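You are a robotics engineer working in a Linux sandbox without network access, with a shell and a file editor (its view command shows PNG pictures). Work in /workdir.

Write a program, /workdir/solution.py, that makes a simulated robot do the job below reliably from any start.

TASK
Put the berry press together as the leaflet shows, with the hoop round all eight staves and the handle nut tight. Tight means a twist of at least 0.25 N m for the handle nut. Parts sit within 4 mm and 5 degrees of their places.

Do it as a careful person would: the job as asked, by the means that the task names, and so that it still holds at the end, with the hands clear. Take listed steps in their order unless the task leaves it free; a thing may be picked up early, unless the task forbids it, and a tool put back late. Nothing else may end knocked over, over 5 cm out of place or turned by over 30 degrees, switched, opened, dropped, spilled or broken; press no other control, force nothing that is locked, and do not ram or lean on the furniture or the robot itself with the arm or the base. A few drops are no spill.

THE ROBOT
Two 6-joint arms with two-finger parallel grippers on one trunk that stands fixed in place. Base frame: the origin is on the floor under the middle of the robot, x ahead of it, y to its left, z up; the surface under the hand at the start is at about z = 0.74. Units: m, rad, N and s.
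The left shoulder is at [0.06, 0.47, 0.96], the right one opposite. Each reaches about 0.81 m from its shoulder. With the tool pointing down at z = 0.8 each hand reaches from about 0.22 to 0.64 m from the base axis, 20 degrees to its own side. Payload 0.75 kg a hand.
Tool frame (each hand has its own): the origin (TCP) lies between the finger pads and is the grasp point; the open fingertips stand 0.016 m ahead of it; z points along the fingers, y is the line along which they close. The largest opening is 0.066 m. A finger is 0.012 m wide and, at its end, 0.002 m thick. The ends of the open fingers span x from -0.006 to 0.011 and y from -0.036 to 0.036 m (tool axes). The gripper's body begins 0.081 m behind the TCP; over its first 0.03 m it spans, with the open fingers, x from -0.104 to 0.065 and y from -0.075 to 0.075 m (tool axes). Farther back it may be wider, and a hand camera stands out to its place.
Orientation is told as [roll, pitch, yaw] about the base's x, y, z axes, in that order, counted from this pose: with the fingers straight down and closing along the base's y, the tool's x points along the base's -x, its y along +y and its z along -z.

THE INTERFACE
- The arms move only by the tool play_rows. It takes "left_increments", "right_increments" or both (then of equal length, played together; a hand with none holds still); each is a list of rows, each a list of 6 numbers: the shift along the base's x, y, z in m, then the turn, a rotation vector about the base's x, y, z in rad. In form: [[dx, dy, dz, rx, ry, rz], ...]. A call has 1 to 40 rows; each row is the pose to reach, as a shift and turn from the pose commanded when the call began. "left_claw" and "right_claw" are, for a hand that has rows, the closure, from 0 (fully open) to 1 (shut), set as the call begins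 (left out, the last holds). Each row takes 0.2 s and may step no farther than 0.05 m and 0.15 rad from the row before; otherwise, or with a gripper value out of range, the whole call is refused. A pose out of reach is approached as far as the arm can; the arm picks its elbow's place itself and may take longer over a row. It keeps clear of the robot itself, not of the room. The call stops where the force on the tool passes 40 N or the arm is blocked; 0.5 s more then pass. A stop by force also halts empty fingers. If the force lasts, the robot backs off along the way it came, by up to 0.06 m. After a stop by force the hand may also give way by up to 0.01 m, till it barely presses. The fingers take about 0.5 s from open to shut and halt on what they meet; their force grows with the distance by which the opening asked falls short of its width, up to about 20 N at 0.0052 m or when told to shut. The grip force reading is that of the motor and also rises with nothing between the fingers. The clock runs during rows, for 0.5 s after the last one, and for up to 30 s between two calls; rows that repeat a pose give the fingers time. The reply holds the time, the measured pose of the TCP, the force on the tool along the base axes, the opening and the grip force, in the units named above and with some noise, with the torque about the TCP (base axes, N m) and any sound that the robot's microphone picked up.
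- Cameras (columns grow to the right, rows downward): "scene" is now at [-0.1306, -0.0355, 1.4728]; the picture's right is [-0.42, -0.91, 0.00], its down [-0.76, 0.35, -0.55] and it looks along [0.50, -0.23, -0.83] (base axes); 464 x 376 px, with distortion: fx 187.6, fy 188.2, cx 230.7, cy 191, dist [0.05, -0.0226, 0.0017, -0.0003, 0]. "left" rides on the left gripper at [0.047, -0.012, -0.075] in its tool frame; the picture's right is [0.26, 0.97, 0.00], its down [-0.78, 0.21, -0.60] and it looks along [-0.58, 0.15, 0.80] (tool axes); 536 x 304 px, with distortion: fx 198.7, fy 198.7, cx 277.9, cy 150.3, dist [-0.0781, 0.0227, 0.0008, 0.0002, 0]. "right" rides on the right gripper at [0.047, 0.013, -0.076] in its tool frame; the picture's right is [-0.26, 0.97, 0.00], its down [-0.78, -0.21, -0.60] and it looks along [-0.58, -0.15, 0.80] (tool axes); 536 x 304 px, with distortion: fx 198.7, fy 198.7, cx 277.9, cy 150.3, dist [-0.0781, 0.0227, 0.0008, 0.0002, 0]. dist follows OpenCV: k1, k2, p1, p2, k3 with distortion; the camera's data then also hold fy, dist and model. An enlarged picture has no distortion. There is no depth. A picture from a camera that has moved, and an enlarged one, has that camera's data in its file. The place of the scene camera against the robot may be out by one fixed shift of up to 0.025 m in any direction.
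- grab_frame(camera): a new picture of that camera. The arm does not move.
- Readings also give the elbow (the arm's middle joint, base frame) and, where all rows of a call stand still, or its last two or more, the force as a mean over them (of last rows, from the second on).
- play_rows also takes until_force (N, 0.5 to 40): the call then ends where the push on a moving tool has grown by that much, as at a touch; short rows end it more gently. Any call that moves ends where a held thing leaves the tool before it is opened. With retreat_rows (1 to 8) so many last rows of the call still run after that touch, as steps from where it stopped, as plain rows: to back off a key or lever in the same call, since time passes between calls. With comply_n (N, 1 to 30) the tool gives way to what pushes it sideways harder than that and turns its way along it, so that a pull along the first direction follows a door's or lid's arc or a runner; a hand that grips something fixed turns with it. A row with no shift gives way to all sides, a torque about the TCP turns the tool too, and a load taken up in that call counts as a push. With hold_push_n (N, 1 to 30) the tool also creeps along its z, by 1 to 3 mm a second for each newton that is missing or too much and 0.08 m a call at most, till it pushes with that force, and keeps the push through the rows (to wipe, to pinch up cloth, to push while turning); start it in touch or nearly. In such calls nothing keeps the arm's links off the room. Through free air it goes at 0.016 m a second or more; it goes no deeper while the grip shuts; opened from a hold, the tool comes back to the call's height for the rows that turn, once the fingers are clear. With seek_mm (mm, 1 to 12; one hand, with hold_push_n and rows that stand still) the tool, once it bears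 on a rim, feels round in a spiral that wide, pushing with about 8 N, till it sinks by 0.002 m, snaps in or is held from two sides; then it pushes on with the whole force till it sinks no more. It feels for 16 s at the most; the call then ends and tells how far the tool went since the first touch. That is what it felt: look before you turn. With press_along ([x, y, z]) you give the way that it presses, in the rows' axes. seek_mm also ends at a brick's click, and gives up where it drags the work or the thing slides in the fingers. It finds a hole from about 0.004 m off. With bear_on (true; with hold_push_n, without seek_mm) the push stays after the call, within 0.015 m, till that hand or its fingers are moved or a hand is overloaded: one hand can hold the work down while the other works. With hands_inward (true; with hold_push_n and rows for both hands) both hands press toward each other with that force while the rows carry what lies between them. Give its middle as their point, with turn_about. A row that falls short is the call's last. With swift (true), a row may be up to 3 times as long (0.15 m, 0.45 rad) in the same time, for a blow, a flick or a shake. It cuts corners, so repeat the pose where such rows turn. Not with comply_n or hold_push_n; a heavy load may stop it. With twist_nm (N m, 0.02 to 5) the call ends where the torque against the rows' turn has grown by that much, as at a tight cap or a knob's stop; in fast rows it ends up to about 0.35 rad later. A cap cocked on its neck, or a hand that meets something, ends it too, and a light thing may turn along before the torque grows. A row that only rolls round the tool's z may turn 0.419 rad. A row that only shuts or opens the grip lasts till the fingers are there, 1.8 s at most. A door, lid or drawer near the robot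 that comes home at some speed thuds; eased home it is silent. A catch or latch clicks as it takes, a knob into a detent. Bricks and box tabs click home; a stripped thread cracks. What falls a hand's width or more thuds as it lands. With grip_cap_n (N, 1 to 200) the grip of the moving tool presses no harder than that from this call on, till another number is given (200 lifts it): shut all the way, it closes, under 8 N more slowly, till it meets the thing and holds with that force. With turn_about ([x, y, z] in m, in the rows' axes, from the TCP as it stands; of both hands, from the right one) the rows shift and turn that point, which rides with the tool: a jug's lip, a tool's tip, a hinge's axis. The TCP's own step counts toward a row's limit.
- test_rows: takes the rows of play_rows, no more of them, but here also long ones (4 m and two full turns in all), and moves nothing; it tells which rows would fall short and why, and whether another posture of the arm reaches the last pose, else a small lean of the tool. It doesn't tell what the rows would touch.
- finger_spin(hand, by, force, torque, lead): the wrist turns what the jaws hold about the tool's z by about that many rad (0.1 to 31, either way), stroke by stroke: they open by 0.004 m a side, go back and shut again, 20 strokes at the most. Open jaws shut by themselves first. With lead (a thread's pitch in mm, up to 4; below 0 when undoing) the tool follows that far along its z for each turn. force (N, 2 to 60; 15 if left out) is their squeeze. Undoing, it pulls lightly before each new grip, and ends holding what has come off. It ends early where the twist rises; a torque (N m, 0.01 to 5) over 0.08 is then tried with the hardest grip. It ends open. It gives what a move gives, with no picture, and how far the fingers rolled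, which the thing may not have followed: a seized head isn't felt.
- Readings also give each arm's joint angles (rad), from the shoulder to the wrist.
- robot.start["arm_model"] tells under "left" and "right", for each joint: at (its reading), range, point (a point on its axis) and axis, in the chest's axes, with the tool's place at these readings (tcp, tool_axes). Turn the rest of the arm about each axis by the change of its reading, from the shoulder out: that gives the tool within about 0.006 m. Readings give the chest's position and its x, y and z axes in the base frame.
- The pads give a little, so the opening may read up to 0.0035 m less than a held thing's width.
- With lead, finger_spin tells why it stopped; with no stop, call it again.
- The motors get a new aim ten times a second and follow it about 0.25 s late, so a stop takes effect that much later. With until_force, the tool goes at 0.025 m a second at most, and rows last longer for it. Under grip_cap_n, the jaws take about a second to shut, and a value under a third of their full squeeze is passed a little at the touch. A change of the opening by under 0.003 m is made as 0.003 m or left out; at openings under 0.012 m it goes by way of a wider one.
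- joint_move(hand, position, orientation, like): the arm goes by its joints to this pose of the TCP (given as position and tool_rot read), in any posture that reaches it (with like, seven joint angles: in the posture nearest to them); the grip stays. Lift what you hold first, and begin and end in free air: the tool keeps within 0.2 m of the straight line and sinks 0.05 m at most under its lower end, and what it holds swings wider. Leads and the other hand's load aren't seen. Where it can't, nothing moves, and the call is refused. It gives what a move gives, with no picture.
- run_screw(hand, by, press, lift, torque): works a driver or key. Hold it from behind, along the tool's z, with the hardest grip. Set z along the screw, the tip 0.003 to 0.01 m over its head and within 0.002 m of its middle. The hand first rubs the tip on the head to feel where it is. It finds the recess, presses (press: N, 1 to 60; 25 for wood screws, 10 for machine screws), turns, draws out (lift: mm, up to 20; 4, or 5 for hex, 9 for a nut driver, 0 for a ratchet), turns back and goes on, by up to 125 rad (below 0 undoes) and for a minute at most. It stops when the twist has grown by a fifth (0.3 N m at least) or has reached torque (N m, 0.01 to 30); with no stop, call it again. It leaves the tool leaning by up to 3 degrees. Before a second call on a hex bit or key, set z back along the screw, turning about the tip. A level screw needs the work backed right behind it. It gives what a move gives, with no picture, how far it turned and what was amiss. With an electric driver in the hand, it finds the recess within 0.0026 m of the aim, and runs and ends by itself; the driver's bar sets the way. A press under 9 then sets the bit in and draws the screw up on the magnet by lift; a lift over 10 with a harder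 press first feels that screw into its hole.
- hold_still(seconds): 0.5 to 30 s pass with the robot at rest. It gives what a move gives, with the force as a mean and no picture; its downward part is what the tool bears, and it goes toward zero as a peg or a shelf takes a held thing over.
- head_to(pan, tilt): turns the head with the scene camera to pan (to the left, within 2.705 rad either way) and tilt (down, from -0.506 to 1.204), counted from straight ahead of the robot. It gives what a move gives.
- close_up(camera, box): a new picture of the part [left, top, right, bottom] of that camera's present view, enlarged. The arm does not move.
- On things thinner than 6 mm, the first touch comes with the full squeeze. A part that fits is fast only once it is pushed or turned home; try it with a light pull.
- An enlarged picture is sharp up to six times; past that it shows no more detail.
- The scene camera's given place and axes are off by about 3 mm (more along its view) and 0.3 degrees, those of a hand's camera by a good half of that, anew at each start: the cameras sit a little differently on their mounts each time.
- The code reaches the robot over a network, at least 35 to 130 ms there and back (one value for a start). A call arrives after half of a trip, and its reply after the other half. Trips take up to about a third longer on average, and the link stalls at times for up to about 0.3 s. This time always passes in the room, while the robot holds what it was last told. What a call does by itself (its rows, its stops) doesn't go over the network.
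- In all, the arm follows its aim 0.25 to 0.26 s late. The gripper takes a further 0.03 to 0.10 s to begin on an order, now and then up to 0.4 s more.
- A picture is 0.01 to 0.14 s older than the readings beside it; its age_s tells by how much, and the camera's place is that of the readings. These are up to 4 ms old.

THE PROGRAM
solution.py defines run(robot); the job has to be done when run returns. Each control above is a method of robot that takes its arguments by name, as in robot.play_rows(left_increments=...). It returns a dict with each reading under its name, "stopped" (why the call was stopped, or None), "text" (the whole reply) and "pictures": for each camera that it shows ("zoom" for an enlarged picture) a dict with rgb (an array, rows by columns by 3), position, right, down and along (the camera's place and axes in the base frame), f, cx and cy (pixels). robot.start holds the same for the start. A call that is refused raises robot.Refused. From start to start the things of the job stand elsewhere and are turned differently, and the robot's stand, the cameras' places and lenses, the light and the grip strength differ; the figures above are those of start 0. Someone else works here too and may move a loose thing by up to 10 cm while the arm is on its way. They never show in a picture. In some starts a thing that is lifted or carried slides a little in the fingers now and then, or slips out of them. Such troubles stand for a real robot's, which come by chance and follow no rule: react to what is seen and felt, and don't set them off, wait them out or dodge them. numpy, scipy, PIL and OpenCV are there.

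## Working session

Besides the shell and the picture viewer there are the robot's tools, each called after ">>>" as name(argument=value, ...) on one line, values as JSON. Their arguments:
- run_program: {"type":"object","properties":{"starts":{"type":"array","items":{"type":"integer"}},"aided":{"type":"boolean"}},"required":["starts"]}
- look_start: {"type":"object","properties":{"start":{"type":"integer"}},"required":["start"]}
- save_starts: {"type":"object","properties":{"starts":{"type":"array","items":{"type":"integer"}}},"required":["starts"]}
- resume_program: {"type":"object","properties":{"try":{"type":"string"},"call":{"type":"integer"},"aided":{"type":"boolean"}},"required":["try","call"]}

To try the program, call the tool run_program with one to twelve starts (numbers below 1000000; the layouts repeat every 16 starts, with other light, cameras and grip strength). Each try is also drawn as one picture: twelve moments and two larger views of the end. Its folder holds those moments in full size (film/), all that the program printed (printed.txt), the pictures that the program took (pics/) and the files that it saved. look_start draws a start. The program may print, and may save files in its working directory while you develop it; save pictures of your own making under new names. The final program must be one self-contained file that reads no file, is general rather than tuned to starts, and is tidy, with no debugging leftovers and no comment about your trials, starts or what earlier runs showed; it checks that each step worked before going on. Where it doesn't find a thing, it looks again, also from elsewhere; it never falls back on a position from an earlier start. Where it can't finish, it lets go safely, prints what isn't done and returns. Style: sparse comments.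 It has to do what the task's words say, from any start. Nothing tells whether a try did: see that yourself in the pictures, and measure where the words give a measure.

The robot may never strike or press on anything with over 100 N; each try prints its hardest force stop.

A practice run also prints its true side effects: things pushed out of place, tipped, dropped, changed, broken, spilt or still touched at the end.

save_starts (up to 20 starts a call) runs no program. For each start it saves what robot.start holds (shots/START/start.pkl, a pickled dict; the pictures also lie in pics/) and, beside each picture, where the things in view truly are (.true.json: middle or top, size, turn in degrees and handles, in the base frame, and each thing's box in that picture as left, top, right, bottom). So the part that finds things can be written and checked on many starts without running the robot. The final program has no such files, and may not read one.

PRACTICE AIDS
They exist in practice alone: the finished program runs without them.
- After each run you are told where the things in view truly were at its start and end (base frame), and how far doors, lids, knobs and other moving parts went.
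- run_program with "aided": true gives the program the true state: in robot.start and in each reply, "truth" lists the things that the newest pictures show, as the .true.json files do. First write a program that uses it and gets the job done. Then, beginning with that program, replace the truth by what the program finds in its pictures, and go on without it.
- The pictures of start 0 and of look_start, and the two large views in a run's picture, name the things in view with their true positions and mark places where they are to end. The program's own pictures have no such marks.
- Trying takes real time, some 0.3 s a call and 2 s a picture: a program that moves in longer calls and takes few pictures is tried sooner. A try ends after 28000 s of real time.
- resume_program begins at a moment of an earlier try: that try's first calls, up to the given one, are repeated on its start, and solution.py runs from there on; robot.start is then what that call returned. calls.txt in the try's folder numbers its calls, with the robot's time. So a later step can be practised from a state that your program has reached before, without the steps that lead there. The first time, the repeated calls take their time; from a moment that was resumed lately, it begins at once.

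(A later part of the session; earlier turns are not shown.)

```bash
cd /workdir; ls; wc -l src/* dev/*
```

```text
__pycache__
dev
pics
runs
shots
solution.py
src
start0
tab.py
    246 src/a_geom.py
    171 src/b_see.py
    164 src/c_find.py
    152 src/d_arm.py
    177 src/e_plan.py
    277 src/f_hand.py
    560 src/g_job.py
     16 dev/an1.py
      7 dev/an10.py
     38 dev/an2.py
     15 dev/an3.py
     23 dev/an4.py
     10 dev/an5.py
      7 dev/an6.py
     19 dev/an7.py
      8 dev/an8.py
     15 dev/an9.py
     32 dev/basefit.py
     26 dev/basefit2.py
      8 dev/build.sh
   3253 dev/bundle.pkl
  14129 dev/col.pkl
     10 dev/col.py
     47 dev/col2.py
   1558 dev/deckrows.pkl
     15 dev/dims.py
     40 dev/dims2.py
     21 dev/e1.py
     19 dev/e2.py
     42 dev/e3.py
     36 dev/e4.py
     20 dev/e5.py
      5 dev/ed.py
     49 dev/fing.py
    100 dev/geo_base.py
     40 dev/geo_base2.py
     15 dev/hx.py
      3 dev/lg.sh
     57 dev/lib.py
     14 dev/load.py
     13 dev/m1.py
     33 dev/m2.py
     31 dev/m3.py
     41 dev/m4.py
     12 dev/m5.py
     22 dev/m6.py
     16 dev/m7.py
     30 dev/m8.py
     46 dev/m9.py
     15 dev/mkworld.py
     16 dev/mont.py
     42 dev/shapefit.py
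     10 dev/t1.py
     16 dev/t2.py
      8 dev/t3.py
     24 dev/t4.py
     19 dev/t5.py
     15 dev/t_cal.py
     26 dev/t_cover.py
     16 dev/t_cover2.py
     19 dev/t_hooperr.py
     15 dev/t_map.py
     38 dev/t_plan.py
     39 dev/t_plan2.py
     21 dev/t_pock.py
     19 dev/t_slack.py
     23 dev/t_survey.py
     23 dev/t_survey2.py
      2 dev/true0.pkl
      9 dev/true1.pkl
     12 dev/true10.pkl
      9 dev/true11.pkl
      7 dev/true12.pkl
     10 dev/true13.pkl
      5 dev/true14.pkl
      4 dev/true15.pkl
     10 dev/true2.pkl
     11 dev/true3.pkl
     10 dev/true4.pkl
      4 dev/true5.pkl
      5 dev/true6.pkl
      6 dev/true7.pkl
      4 dev/true8.pkl
      4 dev/true9.pkl
      8 dev/world0.pkl
      7 dev/world1.pkl
      7 dev/world10.pkl
     11 dev/world11.pkl
      9 dev/world12.pkl
     13 dev/world13.pkl
      5 dev/world14.pkl
     10 dev/world15.pkl
     11 dev/world2.pkl
      3 dev/world3.pkl
     19 dev/world4.pkl
      3 dev/world5.pkl
      7 dev/world6.pkl
      7 dev/world7.pkl
      8 dev/world8.pkl
      2 dev/world9.pkl
     19 dev/x1.py
     78 dev/xlib.py
    159 dev/zdev.py
  22590 total
```

```bash
cd /workdir; cat src/g_job.py | head -520
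```

```text
# ---------------------------------------------------------------- the job

FLOOR, POCKET_TOP, NUT_HOME, SCREW_TOP = 35.5, 55, 193.5, 210
PITCH, KNOBS = 2 * MM, np.array([40.5, 0, 14.3]) * MM
TIGHT = 0.85  # N m as read at the wrist, whose friction accounts for up to half of it
STACK = [(SLEEVE, 70), (DISC, 28), (SPACER, 18), (SPACER, 18), (HEAD, 16), (RING, 8)]
ROUND_SEARCH = [(0, 0), (0, 0), (3, 0), (-3, 0), (0, 3), (0, -3), (4, 4), (-4, 4), (-4, -4), (4, -4)]
SEARCH = {STAVE: [(0, 0), (0, 2), (0, -2), (2, 0), (-2, 0), (0, 4), (0, -4), (2, 2), (-2, -2), (2, -2), (-2, 2), (0, 0)]}
SLIPS = sorted(itertools.product((0, 5.5, -4, 11), (0, 5, -5, 11, -11, 18, -18, 27, -27)), key=np.linalg.norm)
ELBOW_ROOM = Kind("room for a hand", Shape([drum(90, 0, 1)], step=0.05))


def leaflet_steps(base):
    """The leaflet's steps, each a kind and its seats."""

    def seat(z, mouth, top, yaw=0, out=0):
        return Site(base @ spin(Z, yaw * DEG) @ pose(np.array([out, 0, z]) * MM), mouth=(mouth - z) * MM, entry=(top + 20 - z) * MM)

    levels = FLOOR + np.cumsum([0] + [height for _, height in STACK[:-1]])
    stack = [(kind, [seat(z, SCREW_TOP, SCREW_TOP)]) for (kind, _), z in zip(STACK, levels)]
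    staves = [(STAVE, [seat(FLOOR, POCKET_TOP, POCKET_TOP, yaw, 58) for yaw in yaws]) for yaws in ((90, 45, 0, 315), (135, 180, 225, 270))]
    hoop = (HOOP, [seat(FLOOR + 80, FLOOR + 100, SCREW_TOP, 90)])
    return stack[:1] + staves + [hoop] + stack[1:] + [(NUT, [seat(SCREW_TOP - 4, SCREW_TOP, SCREW_TOP)])]


class Job:
    def __init__(self, robot):
        self.robot, self.head = robot, Head(robot)
        self.hands = [Hand(robot, name) for name in ("left", "right")]
        self.press, self.fixed, self.loose, self.placed = [], [], [], []
        self.area, self.steps, self.doubts, self.setbacks = np.zeros((0, 2)), [], [], []
        self.early_moves, self.twists, self.tight = 6, 0, False

    @property
    def things(self):
        return self.press + self.fixed + self.placed + self.loose

    @property
    def limbs(self):
        return [limb for hand in self.hands for limb in hand.limbs]

    # ------------------------------------------------------------ moving

    def travel(self, hand, goal, opening=None):
        self.park(*(other for other in self.hands if other is not hand))
        self.drive(hand, goal, opening)

    def drive(self, hand, goal, opening=None):
        carried = hand_points(max(hand.gap, opening or 0))
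        if hand.held:
            carried = np.vstack([carried, apply(hand.held.T, hand.held.kind.shape.points[::2])])
        hand.follow(route(hand, hand.q, goal, carried, Terrain(self.things)), opening)

    def park(self, *hands):
        for hand in hands:
            if np.abs(hand.q - hand.park).max() > 0.1:
                self.drive(hand, hand.park)

    # ------------------------------------------------------------ looking

    def get_bearings(self):
        """Finds the base, the leaflet and the parts, then has each hand look at the base from all round."""
        self.park(*self.hands)
        for _ in range(3):
            view = self.head.overview(self.limbs)
            seen = find_base(view)
            if seen is not None:
                break
        else:
            raise Trouble("the press's base is not to be seen")
        base = pose(np.r_[seen[:2, 3], TABLE], rot(Z * heading(seen)))
        self.head.correction = base @ inv(seen)
        view.T = self.head.correction @ view.T
        self.press = press_at(base)
        self.fixed = [thing for thing in [find_leaflet(view, base)] if thing]
        self.note(discover(view, (RACK, PEG) + PARTS, self.things))
        self.calibration = Calibration(self.hands, base)
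        for hand in self.hands:
            self.calibrate(hand)
        self.press = press_at(self.calibration.base)
        self.steps = leaflet_steps(self.calibration.base)
        self.search()

    def calibrate(self, hand):
        base = self.press[0]
        options = lookouts(hand, base.centre + Z * 0.03, (0.22, 0.45), Terrain(self.things), TABLE + 0.2)
        visited, good = [hand.q], 0
        while good < 7:
            if len(visited) > 14 or not len(options):
                raise Trouble(f"the {hand.name} hand cannot make out the base")
            apart = norm((options[:, None] - np.array(visited)) * [2, 2, 1.5, 1.2, 1.2, 0.7]).min(1)
            visited.append(options[(apart * np.exp(-0.08 * norm(options - hand.q))).argmax()])
            self.travel(hand, visited[-1])
            hand.grip(0.066)
            view = hand.look(corners_of(self.press), 20 if good else 60)
            fit, start = sight_base(view, base.T, self.loose if good > 2 else [])
            if fit and fit.support > 0.68 and fit.seen > 200:
                self.calibration.add(hand, view, fit, start)
                good += 1

    def note(self, found):
        self.fixed += [t for t in found if t.kind not in PARTS]
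        self.loose += [t for t in found if t.kind in PARTS]
        corners = corners_of(self.loose + self.press)[:, :2]
        self.area = np.vstack([self.area, corners, corners * [0, 1] + [self.press[0].T[0, 3] - 0.205, 0]])

    def sighted(self, view, thing, reaches):
        return settle(view, thing, [t for t in self.things if t is not thing], reaches, prior([6, 6, 2], [0.5, 0.5, 10]))

    def refit(self, view, thing, reaches):
        """Updates a loose thing from a view that bears it out; gives what the view shows."""
        seen = self.sighted(view, thing, reaches)
        if seen.score > 0.55 and seen.shown > 0.3:
            thing.T, thing.rise = seen.T, seen.rise
        return seen

    def survey(self):
        """Forgets the loose parts that are no longer where they were, and finds them anew."""
        self.park(*self.hands)
        view = self.head.overview(self.limbs)
        for thing in list(self.loose):
            seen = self.sighted(view, thing, (3, 2, 1.3, 0.8))
            if seen.shown > 0.4 and (seen.score < 0.55 or norm(offset(seen.T, thing.T) * [1, 1, 1, 0, 0, 0.03]) > 6 * MM):
                self.loose.remove(thing)
        self.note(discover(view, PARTS, self.things))
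        self.search()

    def search(self):
        """Looks over the table with the hands' cameras until all parts are known."""
        for y, x in itertools.product((0.3, 0.05, -0.2, -0.5, -0.8), (0.33, 0.58)):
            if all(sum(t.kind is kind for t in self.things) >= kind.count for kind in PARTS):
                return
            hand, target = self.hands[y < 0], np.array([x, y, TABLE])
            options = lookouts(hand, target, (0.3, 0.45), Terrain(self.things), TABLE + 0.22)
            if len(options):
                steep = (hand.tool_at(options) @ hand.mount)[:, 2, 3] - 0.03 * norm(options - hand.q)
                self.travel(hand, options[steep.argmax()], 0.066)
                self.note(discover(hand.look(target + drum(0.2, 0, 0.08)), PARTS, self.things))

    def sight_press(self, view, others=()):
        """The correction that takes the press to where a view has it."""
        belief = prior(1.2, 0.3, view.T, self.press[0].centre)
        fit = Fit([view], self.press + self.placed, belief, (3, 2, 1.3, 0.8), others=self.loose + list(others))
        return fit.motion if fit.support > 0.5 and fit.seen > 40 else np.eye(4)

    def local_fix(self, hand):
        return self.sight_press(hand.look(corners_of(self.press)), [hand.load] if hand.held else [])

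    def scene_of_press(self, others=()):
        view = self.head.look(corners_of(self.press + list(others)), self.limbs)
        view.T = inv(self.sight_press(view, others)) @ view.T
        return view

    def see_load(self, hand, *views):
        """Sees how the part lies in the fingers, allowing for a slip only where the pictures demand it."""
        views = [hand.look(corners_of([hand.load]), 18), *views]
        load, pads = hand.load, hand.tool @ pose(TIP / 2)
        down = pads[:3, 1] * pads[2, 1] - Z

        def fitted(T, reaches, shift, turn):
            belief = prior([shift, 0.7, shift], [0.6, turn, 0.8], pads, apply(T, load.kind.shape.centre)[0])
            fit = Fit(views, [Thing(load.kind, T)], belief, reaches, others=self.press + self.placed)
            return (fit.support * fit.seen + 4) / (fit.seen + 8) * (fit.seen > 0), fit.motion @ T

        support, T = fitted(load.T, (2.5, 1.5, 1, 0.8), 1.2, 0.8)
        needed = support + 0.06
        for drop, turn in SLIPS:
            if support > (0.87 if abs(drop) + abs(turn) < 7 else 0.8):
                break
            slipped = fitted(pose(down * drop * MM) @ pads @ spin(Y, turn * DEG) @ inv(pads) @ load.T, (4, 2.5, 1.5, 1, 0.8), 2, 3)
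            if slipped[0] > needed:
                needed, (support, T) = slipped[0] + 0.01, slipped
        if support > 0.45:
            hand.held.T = inv(hand.tool) @ T
        return support

    def check_load(self, hand, *views):
        name = hand.held.kind.name
        if hand.gap < EMPTY:
            raise Trouble(f"the {name} slipped out of the fingers")
        if not hand.grasp.fits(hand.gap) or self.see_load(hand, *views) <= 0.45:
            raise Trouble(f"the {name} does not lie in the fingers as it should")

    def look_at_work(self, hand):
        """Checks the load over the press from two sides; gives the correction of the press's place for this hand."""
        local, view = self.local_fix(hand), self.scene_of_press([hand.load])
        view.T = local @ view.T
        self.check_load(hand, view)
        return local

    def sits(self, view, thing):
        """Whether a view leaves room for the belief that a fitted part is in its seat."""
        others = [t for t in self.press + self.placed if t is not thing]
        fit = Fit([view], [thing], prior(1.5, 2), (3, 2, 1.3, 0.8), others=others)
        return fit.seen < 12 or fit.support > 0.4 and norm(fit.x[:3]) < 5 * MM

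    def check_fitted(self, hand):
        """Sees that the part just let go has stayed in its seat."""
        thing, view = self.placed[-1], hand.look(corners_of(self.press + self.placed))
        view.T = inv(self.sight_press(view)) @ view.T
        if not self.sits(view, thing):
            self.park(hand)
            if not self.sits(self.scene_of_press(), thing):
                self.placed.pop()
                raise Trouble(f"the {thing.kind.name} did not stay in its seat")

    # ------------------------------------------------------------ picking and placing

    def pick(self, move):
        hand, grasp, thing, skew = move.arm, move.grasp, move.source.thing, move.source.skew
        turn = spin(Z, skew * DEG) @ move.turn
        on_part = turn @ grasp.T

        def opening():
            costs = room_to_take(hand, thing.T @ on_part, grasp, skew, Terrain([t for t in self.things if t is not thing]))
            if np.isinf(costs).all():
                raise Trouble(f"there is no room for the fingers at the {thing.kind.name}")
            return grasp.wide(skew, list(SPARE)[costs.argmin()])

        self.travel(hand, hand.joints(backed(thing.T @ on_part, BACK[-1])), opening())
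        hand.servo(backed(thing.T @ on_part, BACK[-1]), within=(3, 3, 3))
        view = hand.look(np.vstack([corners_of([thing]), thing.centre + circle(0.07, 0, 8)]))
        if self.refit(view, thing, (7, 5, 3, 2, 1.3, 0.8)).score < 0.55:
            self.loose.remove(thing)
            self.note(discover(view, PARTS, self.things))
            raise Trouble(f"the {thing.kind.name} is not where it was")
        for other in self.loose:
            if other is not thing and norm(other.centre - thing.centre) < 0.15:
                self.refit(view, other, (4, 2.5, 1.5, 1))
        near = backed(raised(thing.T, thing.rise) @ on_part, 0.025)
        hand.slide(near, opening=opening())
        hand.servo(near, within=(1.5, 1.5, 3))
        if self.refit(hand.look(corners_of([thing])), thing, (3, 2, 1.3, 0.8)).score < 0.3:
            raise Trouble(f"the {thing.kind.name} has been moved")
        T = raised(thing.T, thing.rise)
        hand.take(T @ on_part, grasp)
        self.loose.remove(thing)
        hand.held = Thing(thing.kind, grasp.closed_on(inv(hand.tool) @ T @ turn))
        hand.slide(raised(hand.tool, move.source.entry))
        self.check_load(hand)

    def best_turn(self, hand, sites):
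        """Of the poses that the load may have at these sites, the easiest one to give it as it lies in the fingers."""
        places = np.array([site.T for site in sites])[:, None] @ spin(Z, SYMMETRY.get(hand.held.kind, ROUND))
        tools, terrain = raised(places @ inv(hand.held.T), 3 * MM), terrain_at(sites[0], hand.held.kind, self.things)
        costs = reach_cost(hand, tools, sites[0].entry, 0.12) + [[site.cost] for site in sites]
        best, least = None, np.inf
        for k in zip(*np.unravel_index(np.argsort(costs, axis=None), costs.shape)):
            if costs[k] >= least:
                break
            if (cost := costs[k] + room_cost(hand, tools[k], hand.grasp.loose, terrain, 0.5)) < least:
                best, least = k, cost
        if best is None:
            raise Trouble(f"the {hand.held.kind.name} cannot be set down as it is held")
        return sites[best[0]], places[best]

    def carry(self, hand, site):
        """Brings the load over a site; gives the pose it is to have there, and that pose as this hand has it."""
        for _ in range(4):
            place, held = self.best_turn(hand, [site])[1], hand.held.T
            self.travel(hand, hand.joints(raised(place @ inv(held), site.entry)))
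            if site.rest is None:
                local = self.look_at_work(hand)
            else:
                local = np.eye(4)
                self.check_load(hand)
            if norm(offset(hand.held.T, held)[3:]) < 4 * DEG:
                return place, local @ place
        raise Trouble(f"the {hand.held.kind.name} keeps turning in the fingers")

    def put_down(self, hand, site):
        aim = self.carry(hand, site)[1] @ inv(hand.held.T)
        hand.slide(raised(aim, 0.011))
        hand.servo(raised(aim, 0.009), hand.foot, (2, 2, 2))
        if hand.lower(aim, 0.007, 5) > 7 * MM:
            raise Trouble("something is in the way on the table")
        self.leave(hand, site)

    def leave(self, hand, site):
        thing = hand.let_go(hand.grasp.wide())
        self.loose.append(laid(thing.kind, thing.T, site.rest))

    def insert(self, hand, site):
        """Tries the load at the mouth of its seat, a little to one side each time it is held up, then lowers it home."""
        kind = hand.held.kind
        for aside in SEARCH.get(kind, ROUND_SEARCH):
            seat, seen = self.carry(hand, site)
            aim = seen @ pose(np.r_[aside, 0] * MM) @ inv(hand.held.T)
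            hand.slide(raised(aim, site.mouth + 0.005))
            hand.servo(raised(aim, site.mouth + 0.003), hand.foot, (0.7, 0.7, 1.8))
            if kind is NUT or hand.feel(raised(aim, site.mouth - 0.012), hand.foot, 6, 0.012, 1) < 4 * MM:
                if hand.lower(seen @ inv(hand.held.T), 0.004, 7) < (2.5 if kind is NUT else 4) * MM:
                    self.see_load(hand)
                    if (hand.load.T - seen)[2, 3] < 6 * MM:
                        hand.let_go()
                        return Thing(kind, seat)
            hand.slide(raised(aim, site.entry))
        raise Trouble(f"the {kind.name} does not go in")

    def put_on_hoop(self, hand, site):
        """Lowers the hoop over the staves' tongues to just above their shoulders, and lets it go there."""
        for _ in range(4):
            seat, seen = self.carry(hand, site)
            hand.slide(raised(seen @ inv(hand.held.T), site.mouth + 0.012))
            aim = self.look_at_work(hand) @ seat @ inv(hand.held.T)
            hand.servo(raised(aim, site.mouth + 0.004), hand.foot, (0.7, 0.7, 1.8))
            hand.slide(raised(aim, site.mouth - 0.003), 0.015)
            past_tongue = pose(seat[:3, 0] * 2 * MM) @ aim
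            hand.servo(raised(past_tongue, site.mouth - 0.005), hand.foot, (0.8, 0.8, 1.5))
            if hand.feel(raised(past_tongue, 0.005), hand.foot, 7, 0.012, 1) < 3 * MM and self.centre_hoop(hand, seat):
                hand.let_go(hand.grasp.width + 6 * MM)
                return Thing(HOOP, seat)
            hand.slide(raised(aim, site.entry))
        raise Trouble("the hoop does not go over the staves")

    def centre_hoop(self, hand, seat):
        """Draws the hoop's free side against the tongues, so that it cannot miss the narrow shoulders; tells whether it lies so."""
        for lenience in 1 + (np.arange(12) / 12) ** 2:
            goal = self.look_at_work(hand) @ seat @ pose(np.array([1.2, 0, 1.3]) * MM)
            error = offset(inv(goal) @ hand.load.T, np.eye(4))
            if norm(error / [1.3 * MM, 0.9 * MM, 1.5 * MM, 2 * DEG, 2 * DEG, 2 * DEG]) < lenience:
                return True
            hand.servo(goal @ inv(hand.held.T), hand.foot)
        return False

    # ------------------------------------------------------------ the nut

    def find_nut(self):
        """The nut's pose on the screw, and how far it still has to go down."""
        self.park(*self.hands)
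        self.placed = [t for t in self.placed if t.kind is not NUT]
        home = raised(self.press[0].T, NUT_HOME * MM)
        view, tries = self.scene_of_press([Thing(NUT, raised(home, 6 * MM))]), []
        for height, yaw in itertools.product((1, 6, 11), ROUND[:12]):
            T = raised(home, height * MM) @ spin(Z, yaw)
            fit = Fit([view], [Thing(NUT, T)], prior([0.4, 0.4, 5], [0.3, 0.3, 10]), (4, 2.5, 1.5, 1, 0.7), others=self.press + self.placed)
            tries.append((fit.support, fit.motion @ T))
        support, T = max(tries, key=lambda t: t[0])
        self.nut_support = support
        if support < 0.45:
            raise Trouble("the handle nut is not to be seen on the screw")
        gap = (T - home)[2, 3]
        self.placed.append(Thing(NUT, pose(home[:3, 3] + Z * gap, rot(Z * heading(T)))))
        return self.placed[-1].T, gap

    def crank(self, nut, angle):
        """Runs the nut down by pushing one of its knobs round with the shut fingertips."""
        turned = np.r_[np.arange(0, angle + 75 * DEG, 10 * DEG), angle + 75 * DEG, angle + 55 * DEG]
        tips = (nut @ spin(Z, np.pi / 2 - turned) @ np.r_[KNOBS, 1])[:, :3] - np.outer(turned / (2 * np.pi) * PITCH, Z)
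        terrain, options = Terrain(self.fixed), []
        for hand, lean, flip in itertools.product(self.hands, LEANS, (1, -1)):
            inward = unit((hand.shoulder - nut[:3, 3]) * [1, 1, 0])
            tools = pose(tips) @ backed(Grasp(0, np.cross(Z, inward), 0 * X, inward, lean, flip).T, -0.009)
            lap = tools[:36:3]
            options.append(((reach_cost(hand, lap, 0.04) + room_cost(hand, lap, 0, terrain)).max() + lean / 30, hand, tools))
        cost, hand, tools = min(options, key=lambda option: option[0])
        if not np.isfinite(cost):
            raise Trouble("the handle is out of reach")
        self.travel(hand, hand.joints(raised(tools[0], 0.045)), 0)
        hand.servo(raised(tools[0], 0.025), within=(2, 2, 3))
        hand.approach(tools[0])
        hand.follow(hand.joints(tools[1:]))
        hand.slide(raised(hand.tool, 0.04))

    def twist(self, nut):
        """Turns the nut by its hub as far as one grip allows; tells whether it came tight."""
        turned = np.arange(57) * 6 * DEG
        helix = pose(np.outer(-turned / (2 * np.pi) * PITCH, Z)) @ spin(Z, -turned)
        terrain, options = Terrain(self.fixed), []
        for hand, grasp, half in itertools.product(self.hands, GRASPS[NUT], HALF):
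            tools = nut @ spin(Z, half) @ helix @ grasp.T
            costs = reach_cost(hand, tools, 0.0)
            smooth = np.r_[True, np.abs(np.diff(hand.joints(tools), axis=0)).max(1) < 0.3]
            n = np.cumprod(smooth & (costs < 9)).sum()
            if n > 7 and np.isfinite(room_cost(hand, tools[:n:4], grasp.wide(), terrain)).all():
                options.append((costs[:n].mean() + grasp.cost - 2 * np.log(n), hand, grasp, tools[:n]))
        if not options:
            self.crank(nut, 45 * DEG)
            return False
        _, hand, grasp, tools = min(options, key=lambda option: option[0])
        self.travel(hand, hand.joints(backed(tools[0], BACK[-1])), grasp.wide())
        hand.slide(backed(tools[0], 0.025))
        tools = self.local_fix(hand) @ tools
        hand.servo(backed(tools[0], 0.025), within=(1.5, 1.5, 3))
        hand.take(tools[0], grasp)
        path, torque, gingerly = hand.joints(tools @ inv(tools[0]) @ hand.tool)[1:], 0.0, False
        while len(path) and torque < TIGHT:
            if gingerly:
                hand.play(path[:1], pressing=True)
                path = path[1:]
            else:
                gingerly = hand.play(path[:12], twist_nm=0.3)
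                path = path[norm(path - hand.q).argmin() + 1 if gingerly else 12:]
            torque = hand.reply[hand.name + "_torque"][2]
            gingerly = gingerly or torque > 0.35
        hand.let_go()
        return torque >= TIGHT

    def tighten(self):
        self.twists += 1
        nut, gap = self.find_nut()
        if gap > 1.5 * MM:
            self.crank(nut, (gap - 0.3 * MM) / PITCH * 2 * np.pi)
        else:
            self.tight = self.twist(nut)

    # ------------------------------------------------------------ deciding

    def difficulty(self, kind, sites, things):
        return plan(self.hands, kind, sites, sites, things)[0] / 2

    def built_before(self, kind):
        """The parts still to be fitted that may stand on the press by the time one of this kind has its turn."""
        last = max(k for k, step in enumerate(self.steps) if step[0] is kind)
        return [Thing(k, seat.T) for k, seats in self.steps[:last + (kind is STAVE)] for seat in seats]

    def seats_for(self, kind):
        """The seats to fill next: the hardest one first, where its neighbours would get in the way."""
        seats = next(seats for k, seats in self.steps if k is kind and seats)
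        if kind is NUT:
            return [Site(seats[0].T @ turn, mouth=seats[0].mouth, entry=seats[0].entry) for turn in spin(Z, ROUND[:12])]
        if len(seats) > 1:
            built = self.press + self.placed
            costs = [self.difficulty(kind, [seat], built + [Thing(kind, s.T) for s in seats if s is not seat]) for seat in seats]
            if max(costs) > 2.5:
                return [seats[np.argmax(costs)]]
        return list(seats)

    def best_move(self, candidates, seats, things):
        kind, sources = candidates[0].kind, [site for thing in candidates for site in sites_of(thing)]
        cost, move = plan(self.hands, kind, sources, seats, things, doubts=self.doubts)
        if cost > REGRASP + 1.5:
            spots = free_spots(kind, {0} | {t.rest for t in candidates if t.rest}, things, self.area, self.hands)
            cost, move = plan(self.hands, kind, sources, seats, things, spots, doubts=self.doubts)
        return cost, move

    def aside(self, thing, avoid=()):
        """A move to a spot from which the thing can be fetched when its turn comes."""
        kind = thing.kind
        later = self.built_before(kind) + [Thing(ELBOW_ROOM, pose(t.centre * [1, 1, 0] + Z * TABLE)) for t in avoid]
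        spots = free_spots(kind, {0, thing.rest or 0}, self.things + later, self.area, self.hands)
        if spots and any(k is kind and seats for k, seats in self.steps):
            seats = [Site(seat.T, entry=seat.entry) for k, seats in self.steps if k is kind for seat in seats] if kind is STAVE else self.seats_for(kind)
            return plan(self.hands, kind, sites_of(thing), seats, self.things, spots, later, self.doubts)[1]

    def clearing_move(self, candidates):
        """A move that takes away a part that keeps the hands from one of these."""
        def freed(pair):
            return self.difficulty(pair[0].kind, sites_of(pair[0]), [t for t in self.things if t is not pair[1]]), norm(pair[0].centre - pair[1].centre)

        pairs = [(t, o) for t in candidates for o in self.loose if o is not t and norm(o.centre - t.centre) < 0.2]
        for thing, other in sorted(pairs, key=freed)[:4]:
            move = self.aside(other, [thing])
            if move:
                return move

    def early_move(self):
        """A move that fetches a part while the press does not yet bar the way to it."""
        for thing in self.loose:
            sites, fixed = sites_of(thing), self.press + self.fixed + self.placed
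            later = self.difficulty(thing.kind, sites, fixed + self.built_before(thing.kind))
            if later > 6 and self.difficulty(thing.kind, sites, fixed) < later - 3:
                move = self.aside(thing) or self.clearing_move([thing])
                if move:
                    return move

    def next_move(self, kind):
        candidates, seats = [t for t in self.loose if t.kind is kind], self.seats_for(kind)
        if not candidates:
            raise Trouble(f"no {kind.name} is to be seen")
        cost, move = self.best_move(candidates, seats, self.things)
        if cost > 16:
            clear = [t for t in self.things if t not in self.loose]
            if self.best_move(candidates, seats, clear)[0] < cost - 4:
                move = self.clearing_move(candidates) or move
        if move is None:
            raise Trouble(f"no {kind.name} is within reach")
        move.cost = cost
        return move

    # ------------------------------------------------------------ going on

    def advance(self):
        """Makes the next move of the leaflet's first step that is not yet done."""
        if any(t.kind is NUT for t in self.loose):
            self.steps[-1] = leaflet_steps(self.press[0].T)[-1]
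        kind, seats = next((step for step in self.steps if step[1]), (None, None))
        if kind is None:
            return self.tighten()
        move = self.early_move() if kind is STAVE and self.early_moves else None
        self.early_moves = self.early_moves - 1 if move else self.early_moves * (kind is not STAVE)
        move = move or self.next_move(kind)
        self.doubts.append((move.arm, move.grasp))
        self.pick(move)
        if move.target.rest is not None:
            self.put_down(move.arm, move.target)
        else:
            self.placed.append((self.put_on_hoop if kind is HOOP else self.insert)(move.arm, move.target))
            self.check_fitted(move.arm)
            seats.remove(move.target if move.target in seats else seats[0])
            self.setbacks.clear()
        self.doubts.pop()

    def put_back(self, hand):
        """Sets the load down on a free spot by feel; just as it hangs, if it cannot be given a way to rest."""
        kind, hanging = hand.held.kind, pose(R=DOWN) @ hand.held.T
        spots = free_spots(kind, range(len(kind.rests)), self.things, self.area, [hand])
        if not spots:
            raise Trouble("there is no room on the table")
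        height = TABLE + max(TIP[2], -apply(hanging, kind.shape.corners)[:, 2].min())
        spots += [Site(pose([*spot.T[:2, 3], height]) @ spin(Z, yaw) @ hanging, 0, cost=8) for yaw, spot in enumerate(spots)]
        for spot in spots:
            spot.cost += 1.5 * spot.rest + 4 * norm(spot.T[:3, 3] - self.press[0].centre)
        spot, place = self.best_turn(hand, spots)
        self.travel(hand, hand.joints(raised(place @ inv(hand.held.T), 0.04)))
        hand.lower(place @ inv(hand.held.T), 0.012, 5)
        self.leave(hand, spot)
```

```bash
cd /workdir; sed -n 520,600p src/g_job.py; cat src/f_hand.py
```

```text
    def free_hands(self):
        reply = self.robot.hold_still(seconds=0.5)
        for hand in self.hands:
            hand.read(reply)
            if hand.held and hand.gap > EMPTY:
                self.put_back(hand)
            elif np.abs(hand.q - hand.park).max() > 0.1:
                hand.held = None
                hand.withdraw()
        self.park(*self.hands)

    def undone(self):
        if not self.steps:
            return ["nothing has been fitted"]
        return [f"{len(seats)} x {kind.name} not fitted" for kind, seats in self.steps if seats] + ["the handle nut is not tight"] * (not self.tight)


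def run(robot):
    job, tidy = Job(robot), True
    for _ in range(90):
        if job.tight or job.twists > 15 or len(job.setbacks) > 9:
            break
        try:
            if not tidy:
                job.free_hands()
                if job.steps:
                    job.survey()
                tidy = True
            job.advance() if job.steps else job.get_bearings()
        except Exception as setback:
            job.setbacks.append(setback)
            tidy = False
    try:
        job.free_hands()
    except Exception as setback:
        print(f"The hands could not be taken clear: {setback}.")
    if job.undone():
        print(f"Not done: {'; '.join(job.undone())}." + "".join(f" Last setback: {s}." for s in job.setbacks[-1:]))
    else:
        print("The press is together and its handle nut is tight.")


# ---------------------------------------------------------------- the hands and their cameras

EMPTY = 2 * MM


def camera_pose(picture):
    axes = np.array([picture[k] for k in ("right", "down", "along")]).T
    return pose(picture["position"], Rotation.from_matrix(axes).as_matrix())


def pixels_of(lens, T, points):
    local = apply(inv(T), points)
    return local[:, :2] / local[:, 2:].clip(0.01) * lens["f"] + [lens["cx"], lens["cy"]]


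def close_up(robot, camera, pixels, margin):
    size = np.array(robot.start["pictures"][camera]["rgb"].shape[1::-1])
    low, high = (pixels.min(0) - margin).clip(0, size), (pixels.max(0) + margin).clip(0, size)
    half = size / 2 * np.clip(((high - low) / size).max(), 1 / 6, 1)
    middle = ((low + high) / 2).clip(half, size - half)
    return robot.close_up(camera=camera, box=np.r_[middle - half, middle + half].clip(0).tolist())["pictures"]["zoom"]


def corners_of(things):
    return np.vstack([apply(t.T, t.kind.shape.corners) for t in things])


class Hand(Arm):
    def __init__(self, robot, name):
        super().__init__(name)
        self.robot, self.lens = robot, robot.start["pictures"][name]
        self.slack, self.tint, self.held, self.grasp = np.zeros(6), None, None, None
        self.read(robot.start)
        self.given_mount = self.mount = inv(self.forward(self.q)) @ camera_pose(self.lens)

    def read(self, reply):
        turn = Rotation.from_euler("xyz", reply[self.name + "_tool_rot"]).as_matrix()
        self.q = self.inverse(pose(reply[self.name + "_position"], turn @ DOWN))
        self.gap, self.reply, self.settled = reply[self.name + "_finger_gap"], reply, False

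    @property
    def tool(self):
        return self.tool_at(self.q)

    @property
    def load(self):
        return Thing(self.held.kind, self.tool @ self.held.T)

    @property
    def foot(self):
        return self.held.T[:3, 3]

    @property
    def fingers(self):
        return [Thing(kind, self.tool @ pose(Y * side * self.gap / 2)) for kind, side in zip(FINGERS, (1, -1))]

    @property
    def limbs(self):
        return self.fingers + [Thing(GRIPPER, self.tool), Thing(FOREARM, pose(self.shift) @ self.links(self.q + self.bias)[0])]

    def play(self, path, opening=None, pressing=False, midway=False, **options):
        """Follows postures, one a row, aiming past them by the joints' play; tells why it stopped, if it did.

        While pressing, what the arm falls short by is kept as a push; the next plain move takes it back."""
        start, aims = self.q, [self.q + self.slack]
        slack = self.slack if pressing else self.slack.clip(-1.3 * PLAY, 1.3 * PLAY)
        for before, goal in itertools.pairwise([start, *path]):
            slack = slack + np.clip(3 * (goal - before), np.minimum(0, -0.9 * PLAY - slack), np.maximum(0, 0.9 * PLAY - slack))
            for n in itertools.count(2):
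                T = self.forward(between := np.linspace(aims[-1], goal + slack, n))
                if (norm(offset(T[1:], T[:-1]).reshape(-1, 2, 3)) < [0.048, 0.145]).all():
                    break
            aims += list(between[1:])
        if len(aims) > 41 or np.min(path, axis=0)[2] < 0.33:
            raise Trouble(f"the {self.name} arm cannot reach there")
        if opening is not None:
            options[self.name + "_claw"] = float(np.clip(1 - opening / 0.066, 0, 1))
        rows = offset(self.forward(np.array(aims[1:])), self.forward(aims[0]))
        self.read(self.robot.play_rows(**{self.name + "_increments": rows.tolist()}, **options))
        moved = self.q - start
        if self.reply["stopped"]:
            self.slack = self.slack * ("until_force" in options)
        elif not midway and np.abs(path[-1] - start).max() > (0.15 if pressing else 0.06):
            self.slack = slack
        elif pressing or midway:
            self.slack = aims[-1] - self.q
        else:
            self.slack = np.clip(aims[-1] - self.q, -1.3 * PLAY, 1.3 * PLAY)
            self.slack += 0.6 * ramp(np.abs(moved), 0.0015, 0.006) * (np.sign(moved) * PLAY - self.slack)
        return self.reply["stopped"]

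    def follow(self, path, opening=None):
        parts = np.array_split(np.vstack([path, path[-1:]]), len(path) // 28 + 1)
        for part in parts:
            if self.play(part, opening, midway=part is not parts[-1]):
                raise Trouble(f"the {self.name} arm was stopped on its way: {self.reply['stopped']}")
            if norm(offset(self.tool, self.tool_at(part[-1]))[:3]) > 0.04:
                raise Trouble(f"the {self.name} arm fell short")

    def slide(self, T, speed=0.05, **options):
        """Moves the tool in a straight line."""
        step = offset(T, self.tool)
        n = min(30, int(max(norm(step[:3]) / speed / 0.2, norm(step[3:]) / 0.1)) + 1)
        return self.play(self.joints(nudged(self.tool, np.outer(np.arange(1, n + 1) / n, step))), **options)

    def miss(self, T, point):
        return (apply(self.tool, point) - apply(T, point))[0]

    def servo(self, T, point=TIP, within=(0.7, 0.7, 1.0)):
        """Corrects the tool until a point that rides with it lies within so many mm of its place, asking less with each try."""
        for lenience in 1 + (np.arange(10) / 5) ** 2:
            if max(norm(self.miss(T, point) / within) / MM, norm(offset(self.tool, T)[3:]) / (0.9 * DEG)) < lenience or self.play([self.joints(T)]):
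                return

    def approach(self, T):
        """Covers the last stretch to a pose in short steps, unless the fingers are held back twice running."""
        way, held_back = unit(-self.miss(T, TIP)), 0
        while (left := -self.miss(T, TIP) @ way) > 3 * MM:
            rest = max(0, left - 8 * MM)
            stopped = self.slide(pose(-way * rest) @ T, pressing=True)
            held_back = (held_back + left - rest) * (-self.miss(T, TIP) @ way > left - 1.5 * MM)
            if stopped or held_back > 12 * MM:
                raise Trouble("the fingers met something on their way")

    def feel(self, T, point, force, speed=0.025, patience=2):
        """Goes toward a pose until it is there or is held back; tells how far the point still has to go."""
        way = unit(-self.miss(T, point))

        def left():
            return -self.miss(T, point) @ way

        def gives():
            """A short plain push, which takes up the joints' friction: that would pass for a touch."""
            before = left()
            self.slide(pose(-way * max(0, before - 3 * MM)) @ T, pressing=True)
            return before - left() > 1.3 * MM

        gives()
        for _ in range(25):
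            before = left()
            if before < 2 * MM or not self.slide(T, speed, until_force=force, pressing=True) and left() < 3 * MM:
                break
            if before - left() < 4 * MM < left() + 2 * MM and not any(gives() for _ in range(patience)):
                break
        return left()

    def grip(self, opening):
        self.play([self.q] * 3, opening)

    def take(self, T, grasp):
        self.approach(T)
        self.servo(T, within=(1, 1, 1.2))
        self.grip(0)
        if not grasp.fits(self.gap):
            raise Trouble("the fingers missed their grip")
        self.grasp = grasp

    def lower(self, aim, beyond, force):
        """Lowers the load until it bears on something; tells how far above its aim it is."""
        self.feel(raised(aim, -beyond), self.foot, force)
        return self.miss(aim, self.foot)[2]

    def let_go(self, opening=None):
        thing, self.held = self.held and self.load, None
        self.grip(opening or self.grasp.loose)
        self.slide(backed(self.tool, BACK[-1]))
        return thing

    def withdraw(self):
        """Loosens the fingers and backs them away from whatever they are near."""
        self.grip(min(0.066, self.gap + 6 * MM))
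        for away in (backed(self.tool, 0.04), raised(self.tool, 0.04)):
            if np.isfinite(self.strain(self.joints(away), 0.15)):
                return self.slide(away)

    def look(self, points, margin=14):
        if not self.settled:
            self.read(self.robot.hold_still(seconds=0.5))
            self.settled = True
        picture = close_up(self.robot, self.name, pixels_of(self.lens, self.tool @ self.mount, points), margin)
        view = View(picture["rgb"], self.tool @ self.mount, picture["f"], (picture["cx"], picture["cy"]), self.fingers, self.tint)
        self.tint = view.tint if self.tint is None else self.tint
        return view


class Head:
    """The scene camera, turned to the table."""

    def __init__(self, robot):
        robot.head_to(pan=-0.2, tilt=0.92)
        self.robot, self.lens = robot, robot.grab_frame(camera="scene")["pictures"]["scene"]
        self.correction, self.tint = np.eye(4), None

    def overview(self, blockers):
        grid = np.mgrid[ZONE[0, 0]:ZONE[1, 0]:20j, ZONE[0, 1]:ZONE[1, 1]:40j, TABLE:TABLE + 0.06:2j].reshape(3, -1).T
        pixels = pixels_of(self.lens, camera_pose(self.lens), grid)
        tile = np.array(self.lens["rgb"].shape[1::-1]) / 5.9
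        cells, counts = np.unique((pixels - pixels.min(0)) // tile, axis=0, return_counts=True)
        boxes = [pixels] + [pixels.min(0) + tile * [cell, cell + 1] for cell in cells[counts > 12]]
        pictures = [close_up(self.robot, "scene", corners, 4) for corners in boxes]
        rgb, f, centre = mosaic(pictures)
        view = View(rgb, self.correction @ camera_pose(pictures[0]), f, centre, blockers)
        self.tint = view.tint
        return view

    def look(self, points, blockers, margin=6):
        picture = close_up(self.robot, "scene", pixels_of(self.lens, self.correction @ camera_pose(self.lens), points), margin)
        return View(picture["rgb"], self.correction @ camera_pose(picture), picture["f"], (picture["cx"], picture["cy"]), blockers, self.tint)


class Calibration:
    """Finds the arms' joint errors, the cameras' mounts and the scene's shift from sightings of the base."""

    SPREAD = np.r_[np.array([20, 20, 8]) * MM, 0.5 * DEG, np.tile(np.r_[[2.5 * DEG] * 6, [1.5 * MM] * 3, [0.2 * DEG] * 3], 2)]

    def __init__(self, hands, base):
        self.hands, self.surveyed, self.x = hands, base, np.zeros(len(self.SPREAD))
        self.sightings = {hand: [] for hand in hands}

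    def add(self, hand, view, fit, base):
        noise = inv(fit.info + prior(50, 10)) + inv(prior(0.4, 0.12, view.T, fit.pivot))
        middle = inv(base) @ pose(fit.pivot)
        self.sightings[hand].append((hand.q, inv(view.T) @ fit.motion @ pose(fit.pivot), middle, np.linalg.cholesky(inv(noise)).T))
        self.x = least_squares(self.misfit, self.x, loss="soft_l1", f_scale=2.5, max_nfev=12).x
        self.misfit(self.x)

    def misfit(self, x):
        errors = x * self.SPREAD
        self.base, misfits = self.surveyed @ spin(Z, errors[3]), [x]
        for hand, own in zip(self.hands, errors[4:].reshape(2, 12)):
            hand.shift, hand.bias, hand.mount = errors[:3], own[:6], nudged(hand.given_mount, own[6:])
            if self.sightings[hand]:
                q, seen, middle, weight = map(np.array, zip(*self.sightings[hand]))
                misfits.append((weight @ offset(hand.tool_at(q) @ hand.mount @ seen, self.base @ middle)[..., None]).ravel())
        return np.concatenate(misfits)


def sight_base(view, base, others):
    """Fits the base in a view whose own pose may be far out; gives the fit and the pose it started from."""
    red = cv2.morphologyEx((view.colour("red") > 0.5).astype(np.uint8), cv2.MORPH_CLOSE, np.ones((5, 5)))
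    labels = cv2.connectedComponents(red)[1]
    if not labels.any():
        return None, base
    patch = ndimage.binary_fill_holes(labels == np.bincount(labels[labels > 0]).argmax())
    tries, random = [], np.random.default_rng(0)
    for k in range(12):
        T = base @ pose(R=rot(random.normal(0, [2.5, 2.5, 4]) * DEG * (k > 0)))
        for _ in range(3 * (k != 1)):
            shown = view.mask([Thing(BASE, T)]) > view.mask(view.blockers + others)
            if shown.any():
                middle = T[:3, 3] + Z * 0.04
                pixel = view.project(middle) + (np.argwhere(patch).mean(0) - np.argwhere(shown).mean(0))[::-1]
                depth = view.f / view.scale(middle) * np.clip(shown.sum() / patch.sum(), 0.8, 1.25) ** 0.5
                T = pose(apply(view.T, np.r_[(pixel - view.centre) / view.f, 1] * depth)[0] - middle) @ T
        for reaches in ((7, 5, 3.5, 2.5, 1.5), (3, 2, 1.3, 0.8)):
            start, fit = T, Fit([view], press_at(T), prior(10, 4), reaches, others=others)
            T = fit.motion @ T
        tries.append((fit, start))
        if fit.support > 0.8:
            break
    return max(tries, key=lambda t: t[0].support)


def lookouts(hand, target, distances, terrain, floor):
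    """Postures from which a hand's camera has a point in clear view."""
    random = np.random.default_rng(0)
    n, to = 1500, target - hand.shoulder
    R = (spin(Z, np.arctan2(to[1], to[0]) + random.uniform(-1.2, 1.2, n)) @ spin(Y, random.uniform(-1.2, 0.2, n))
         @ pose(R=DOWN) @ spin(Z, random.uniform(-2.5, 2.5, n)))
    ahead = hand.mount[:3, 3] + np.outer(random.uniform(*distances, n), unit(np.array([-0.3, -5 * hand.mount[1, 3], 1])))
    q = hand.joints(pose(target) @ R @ pose(-ahead))
    q = q[hand.strain(q) < 1.5]
    points = hand.body(q, hand_points(0.066)[::3])
    roomy = np.min([terrain.clearance(points + shift * 0.03) for shift in (X, Y, -Y)], axis=0) >= 20
    return q[roomy & (points[..., 2].min(1) > floor)]
```

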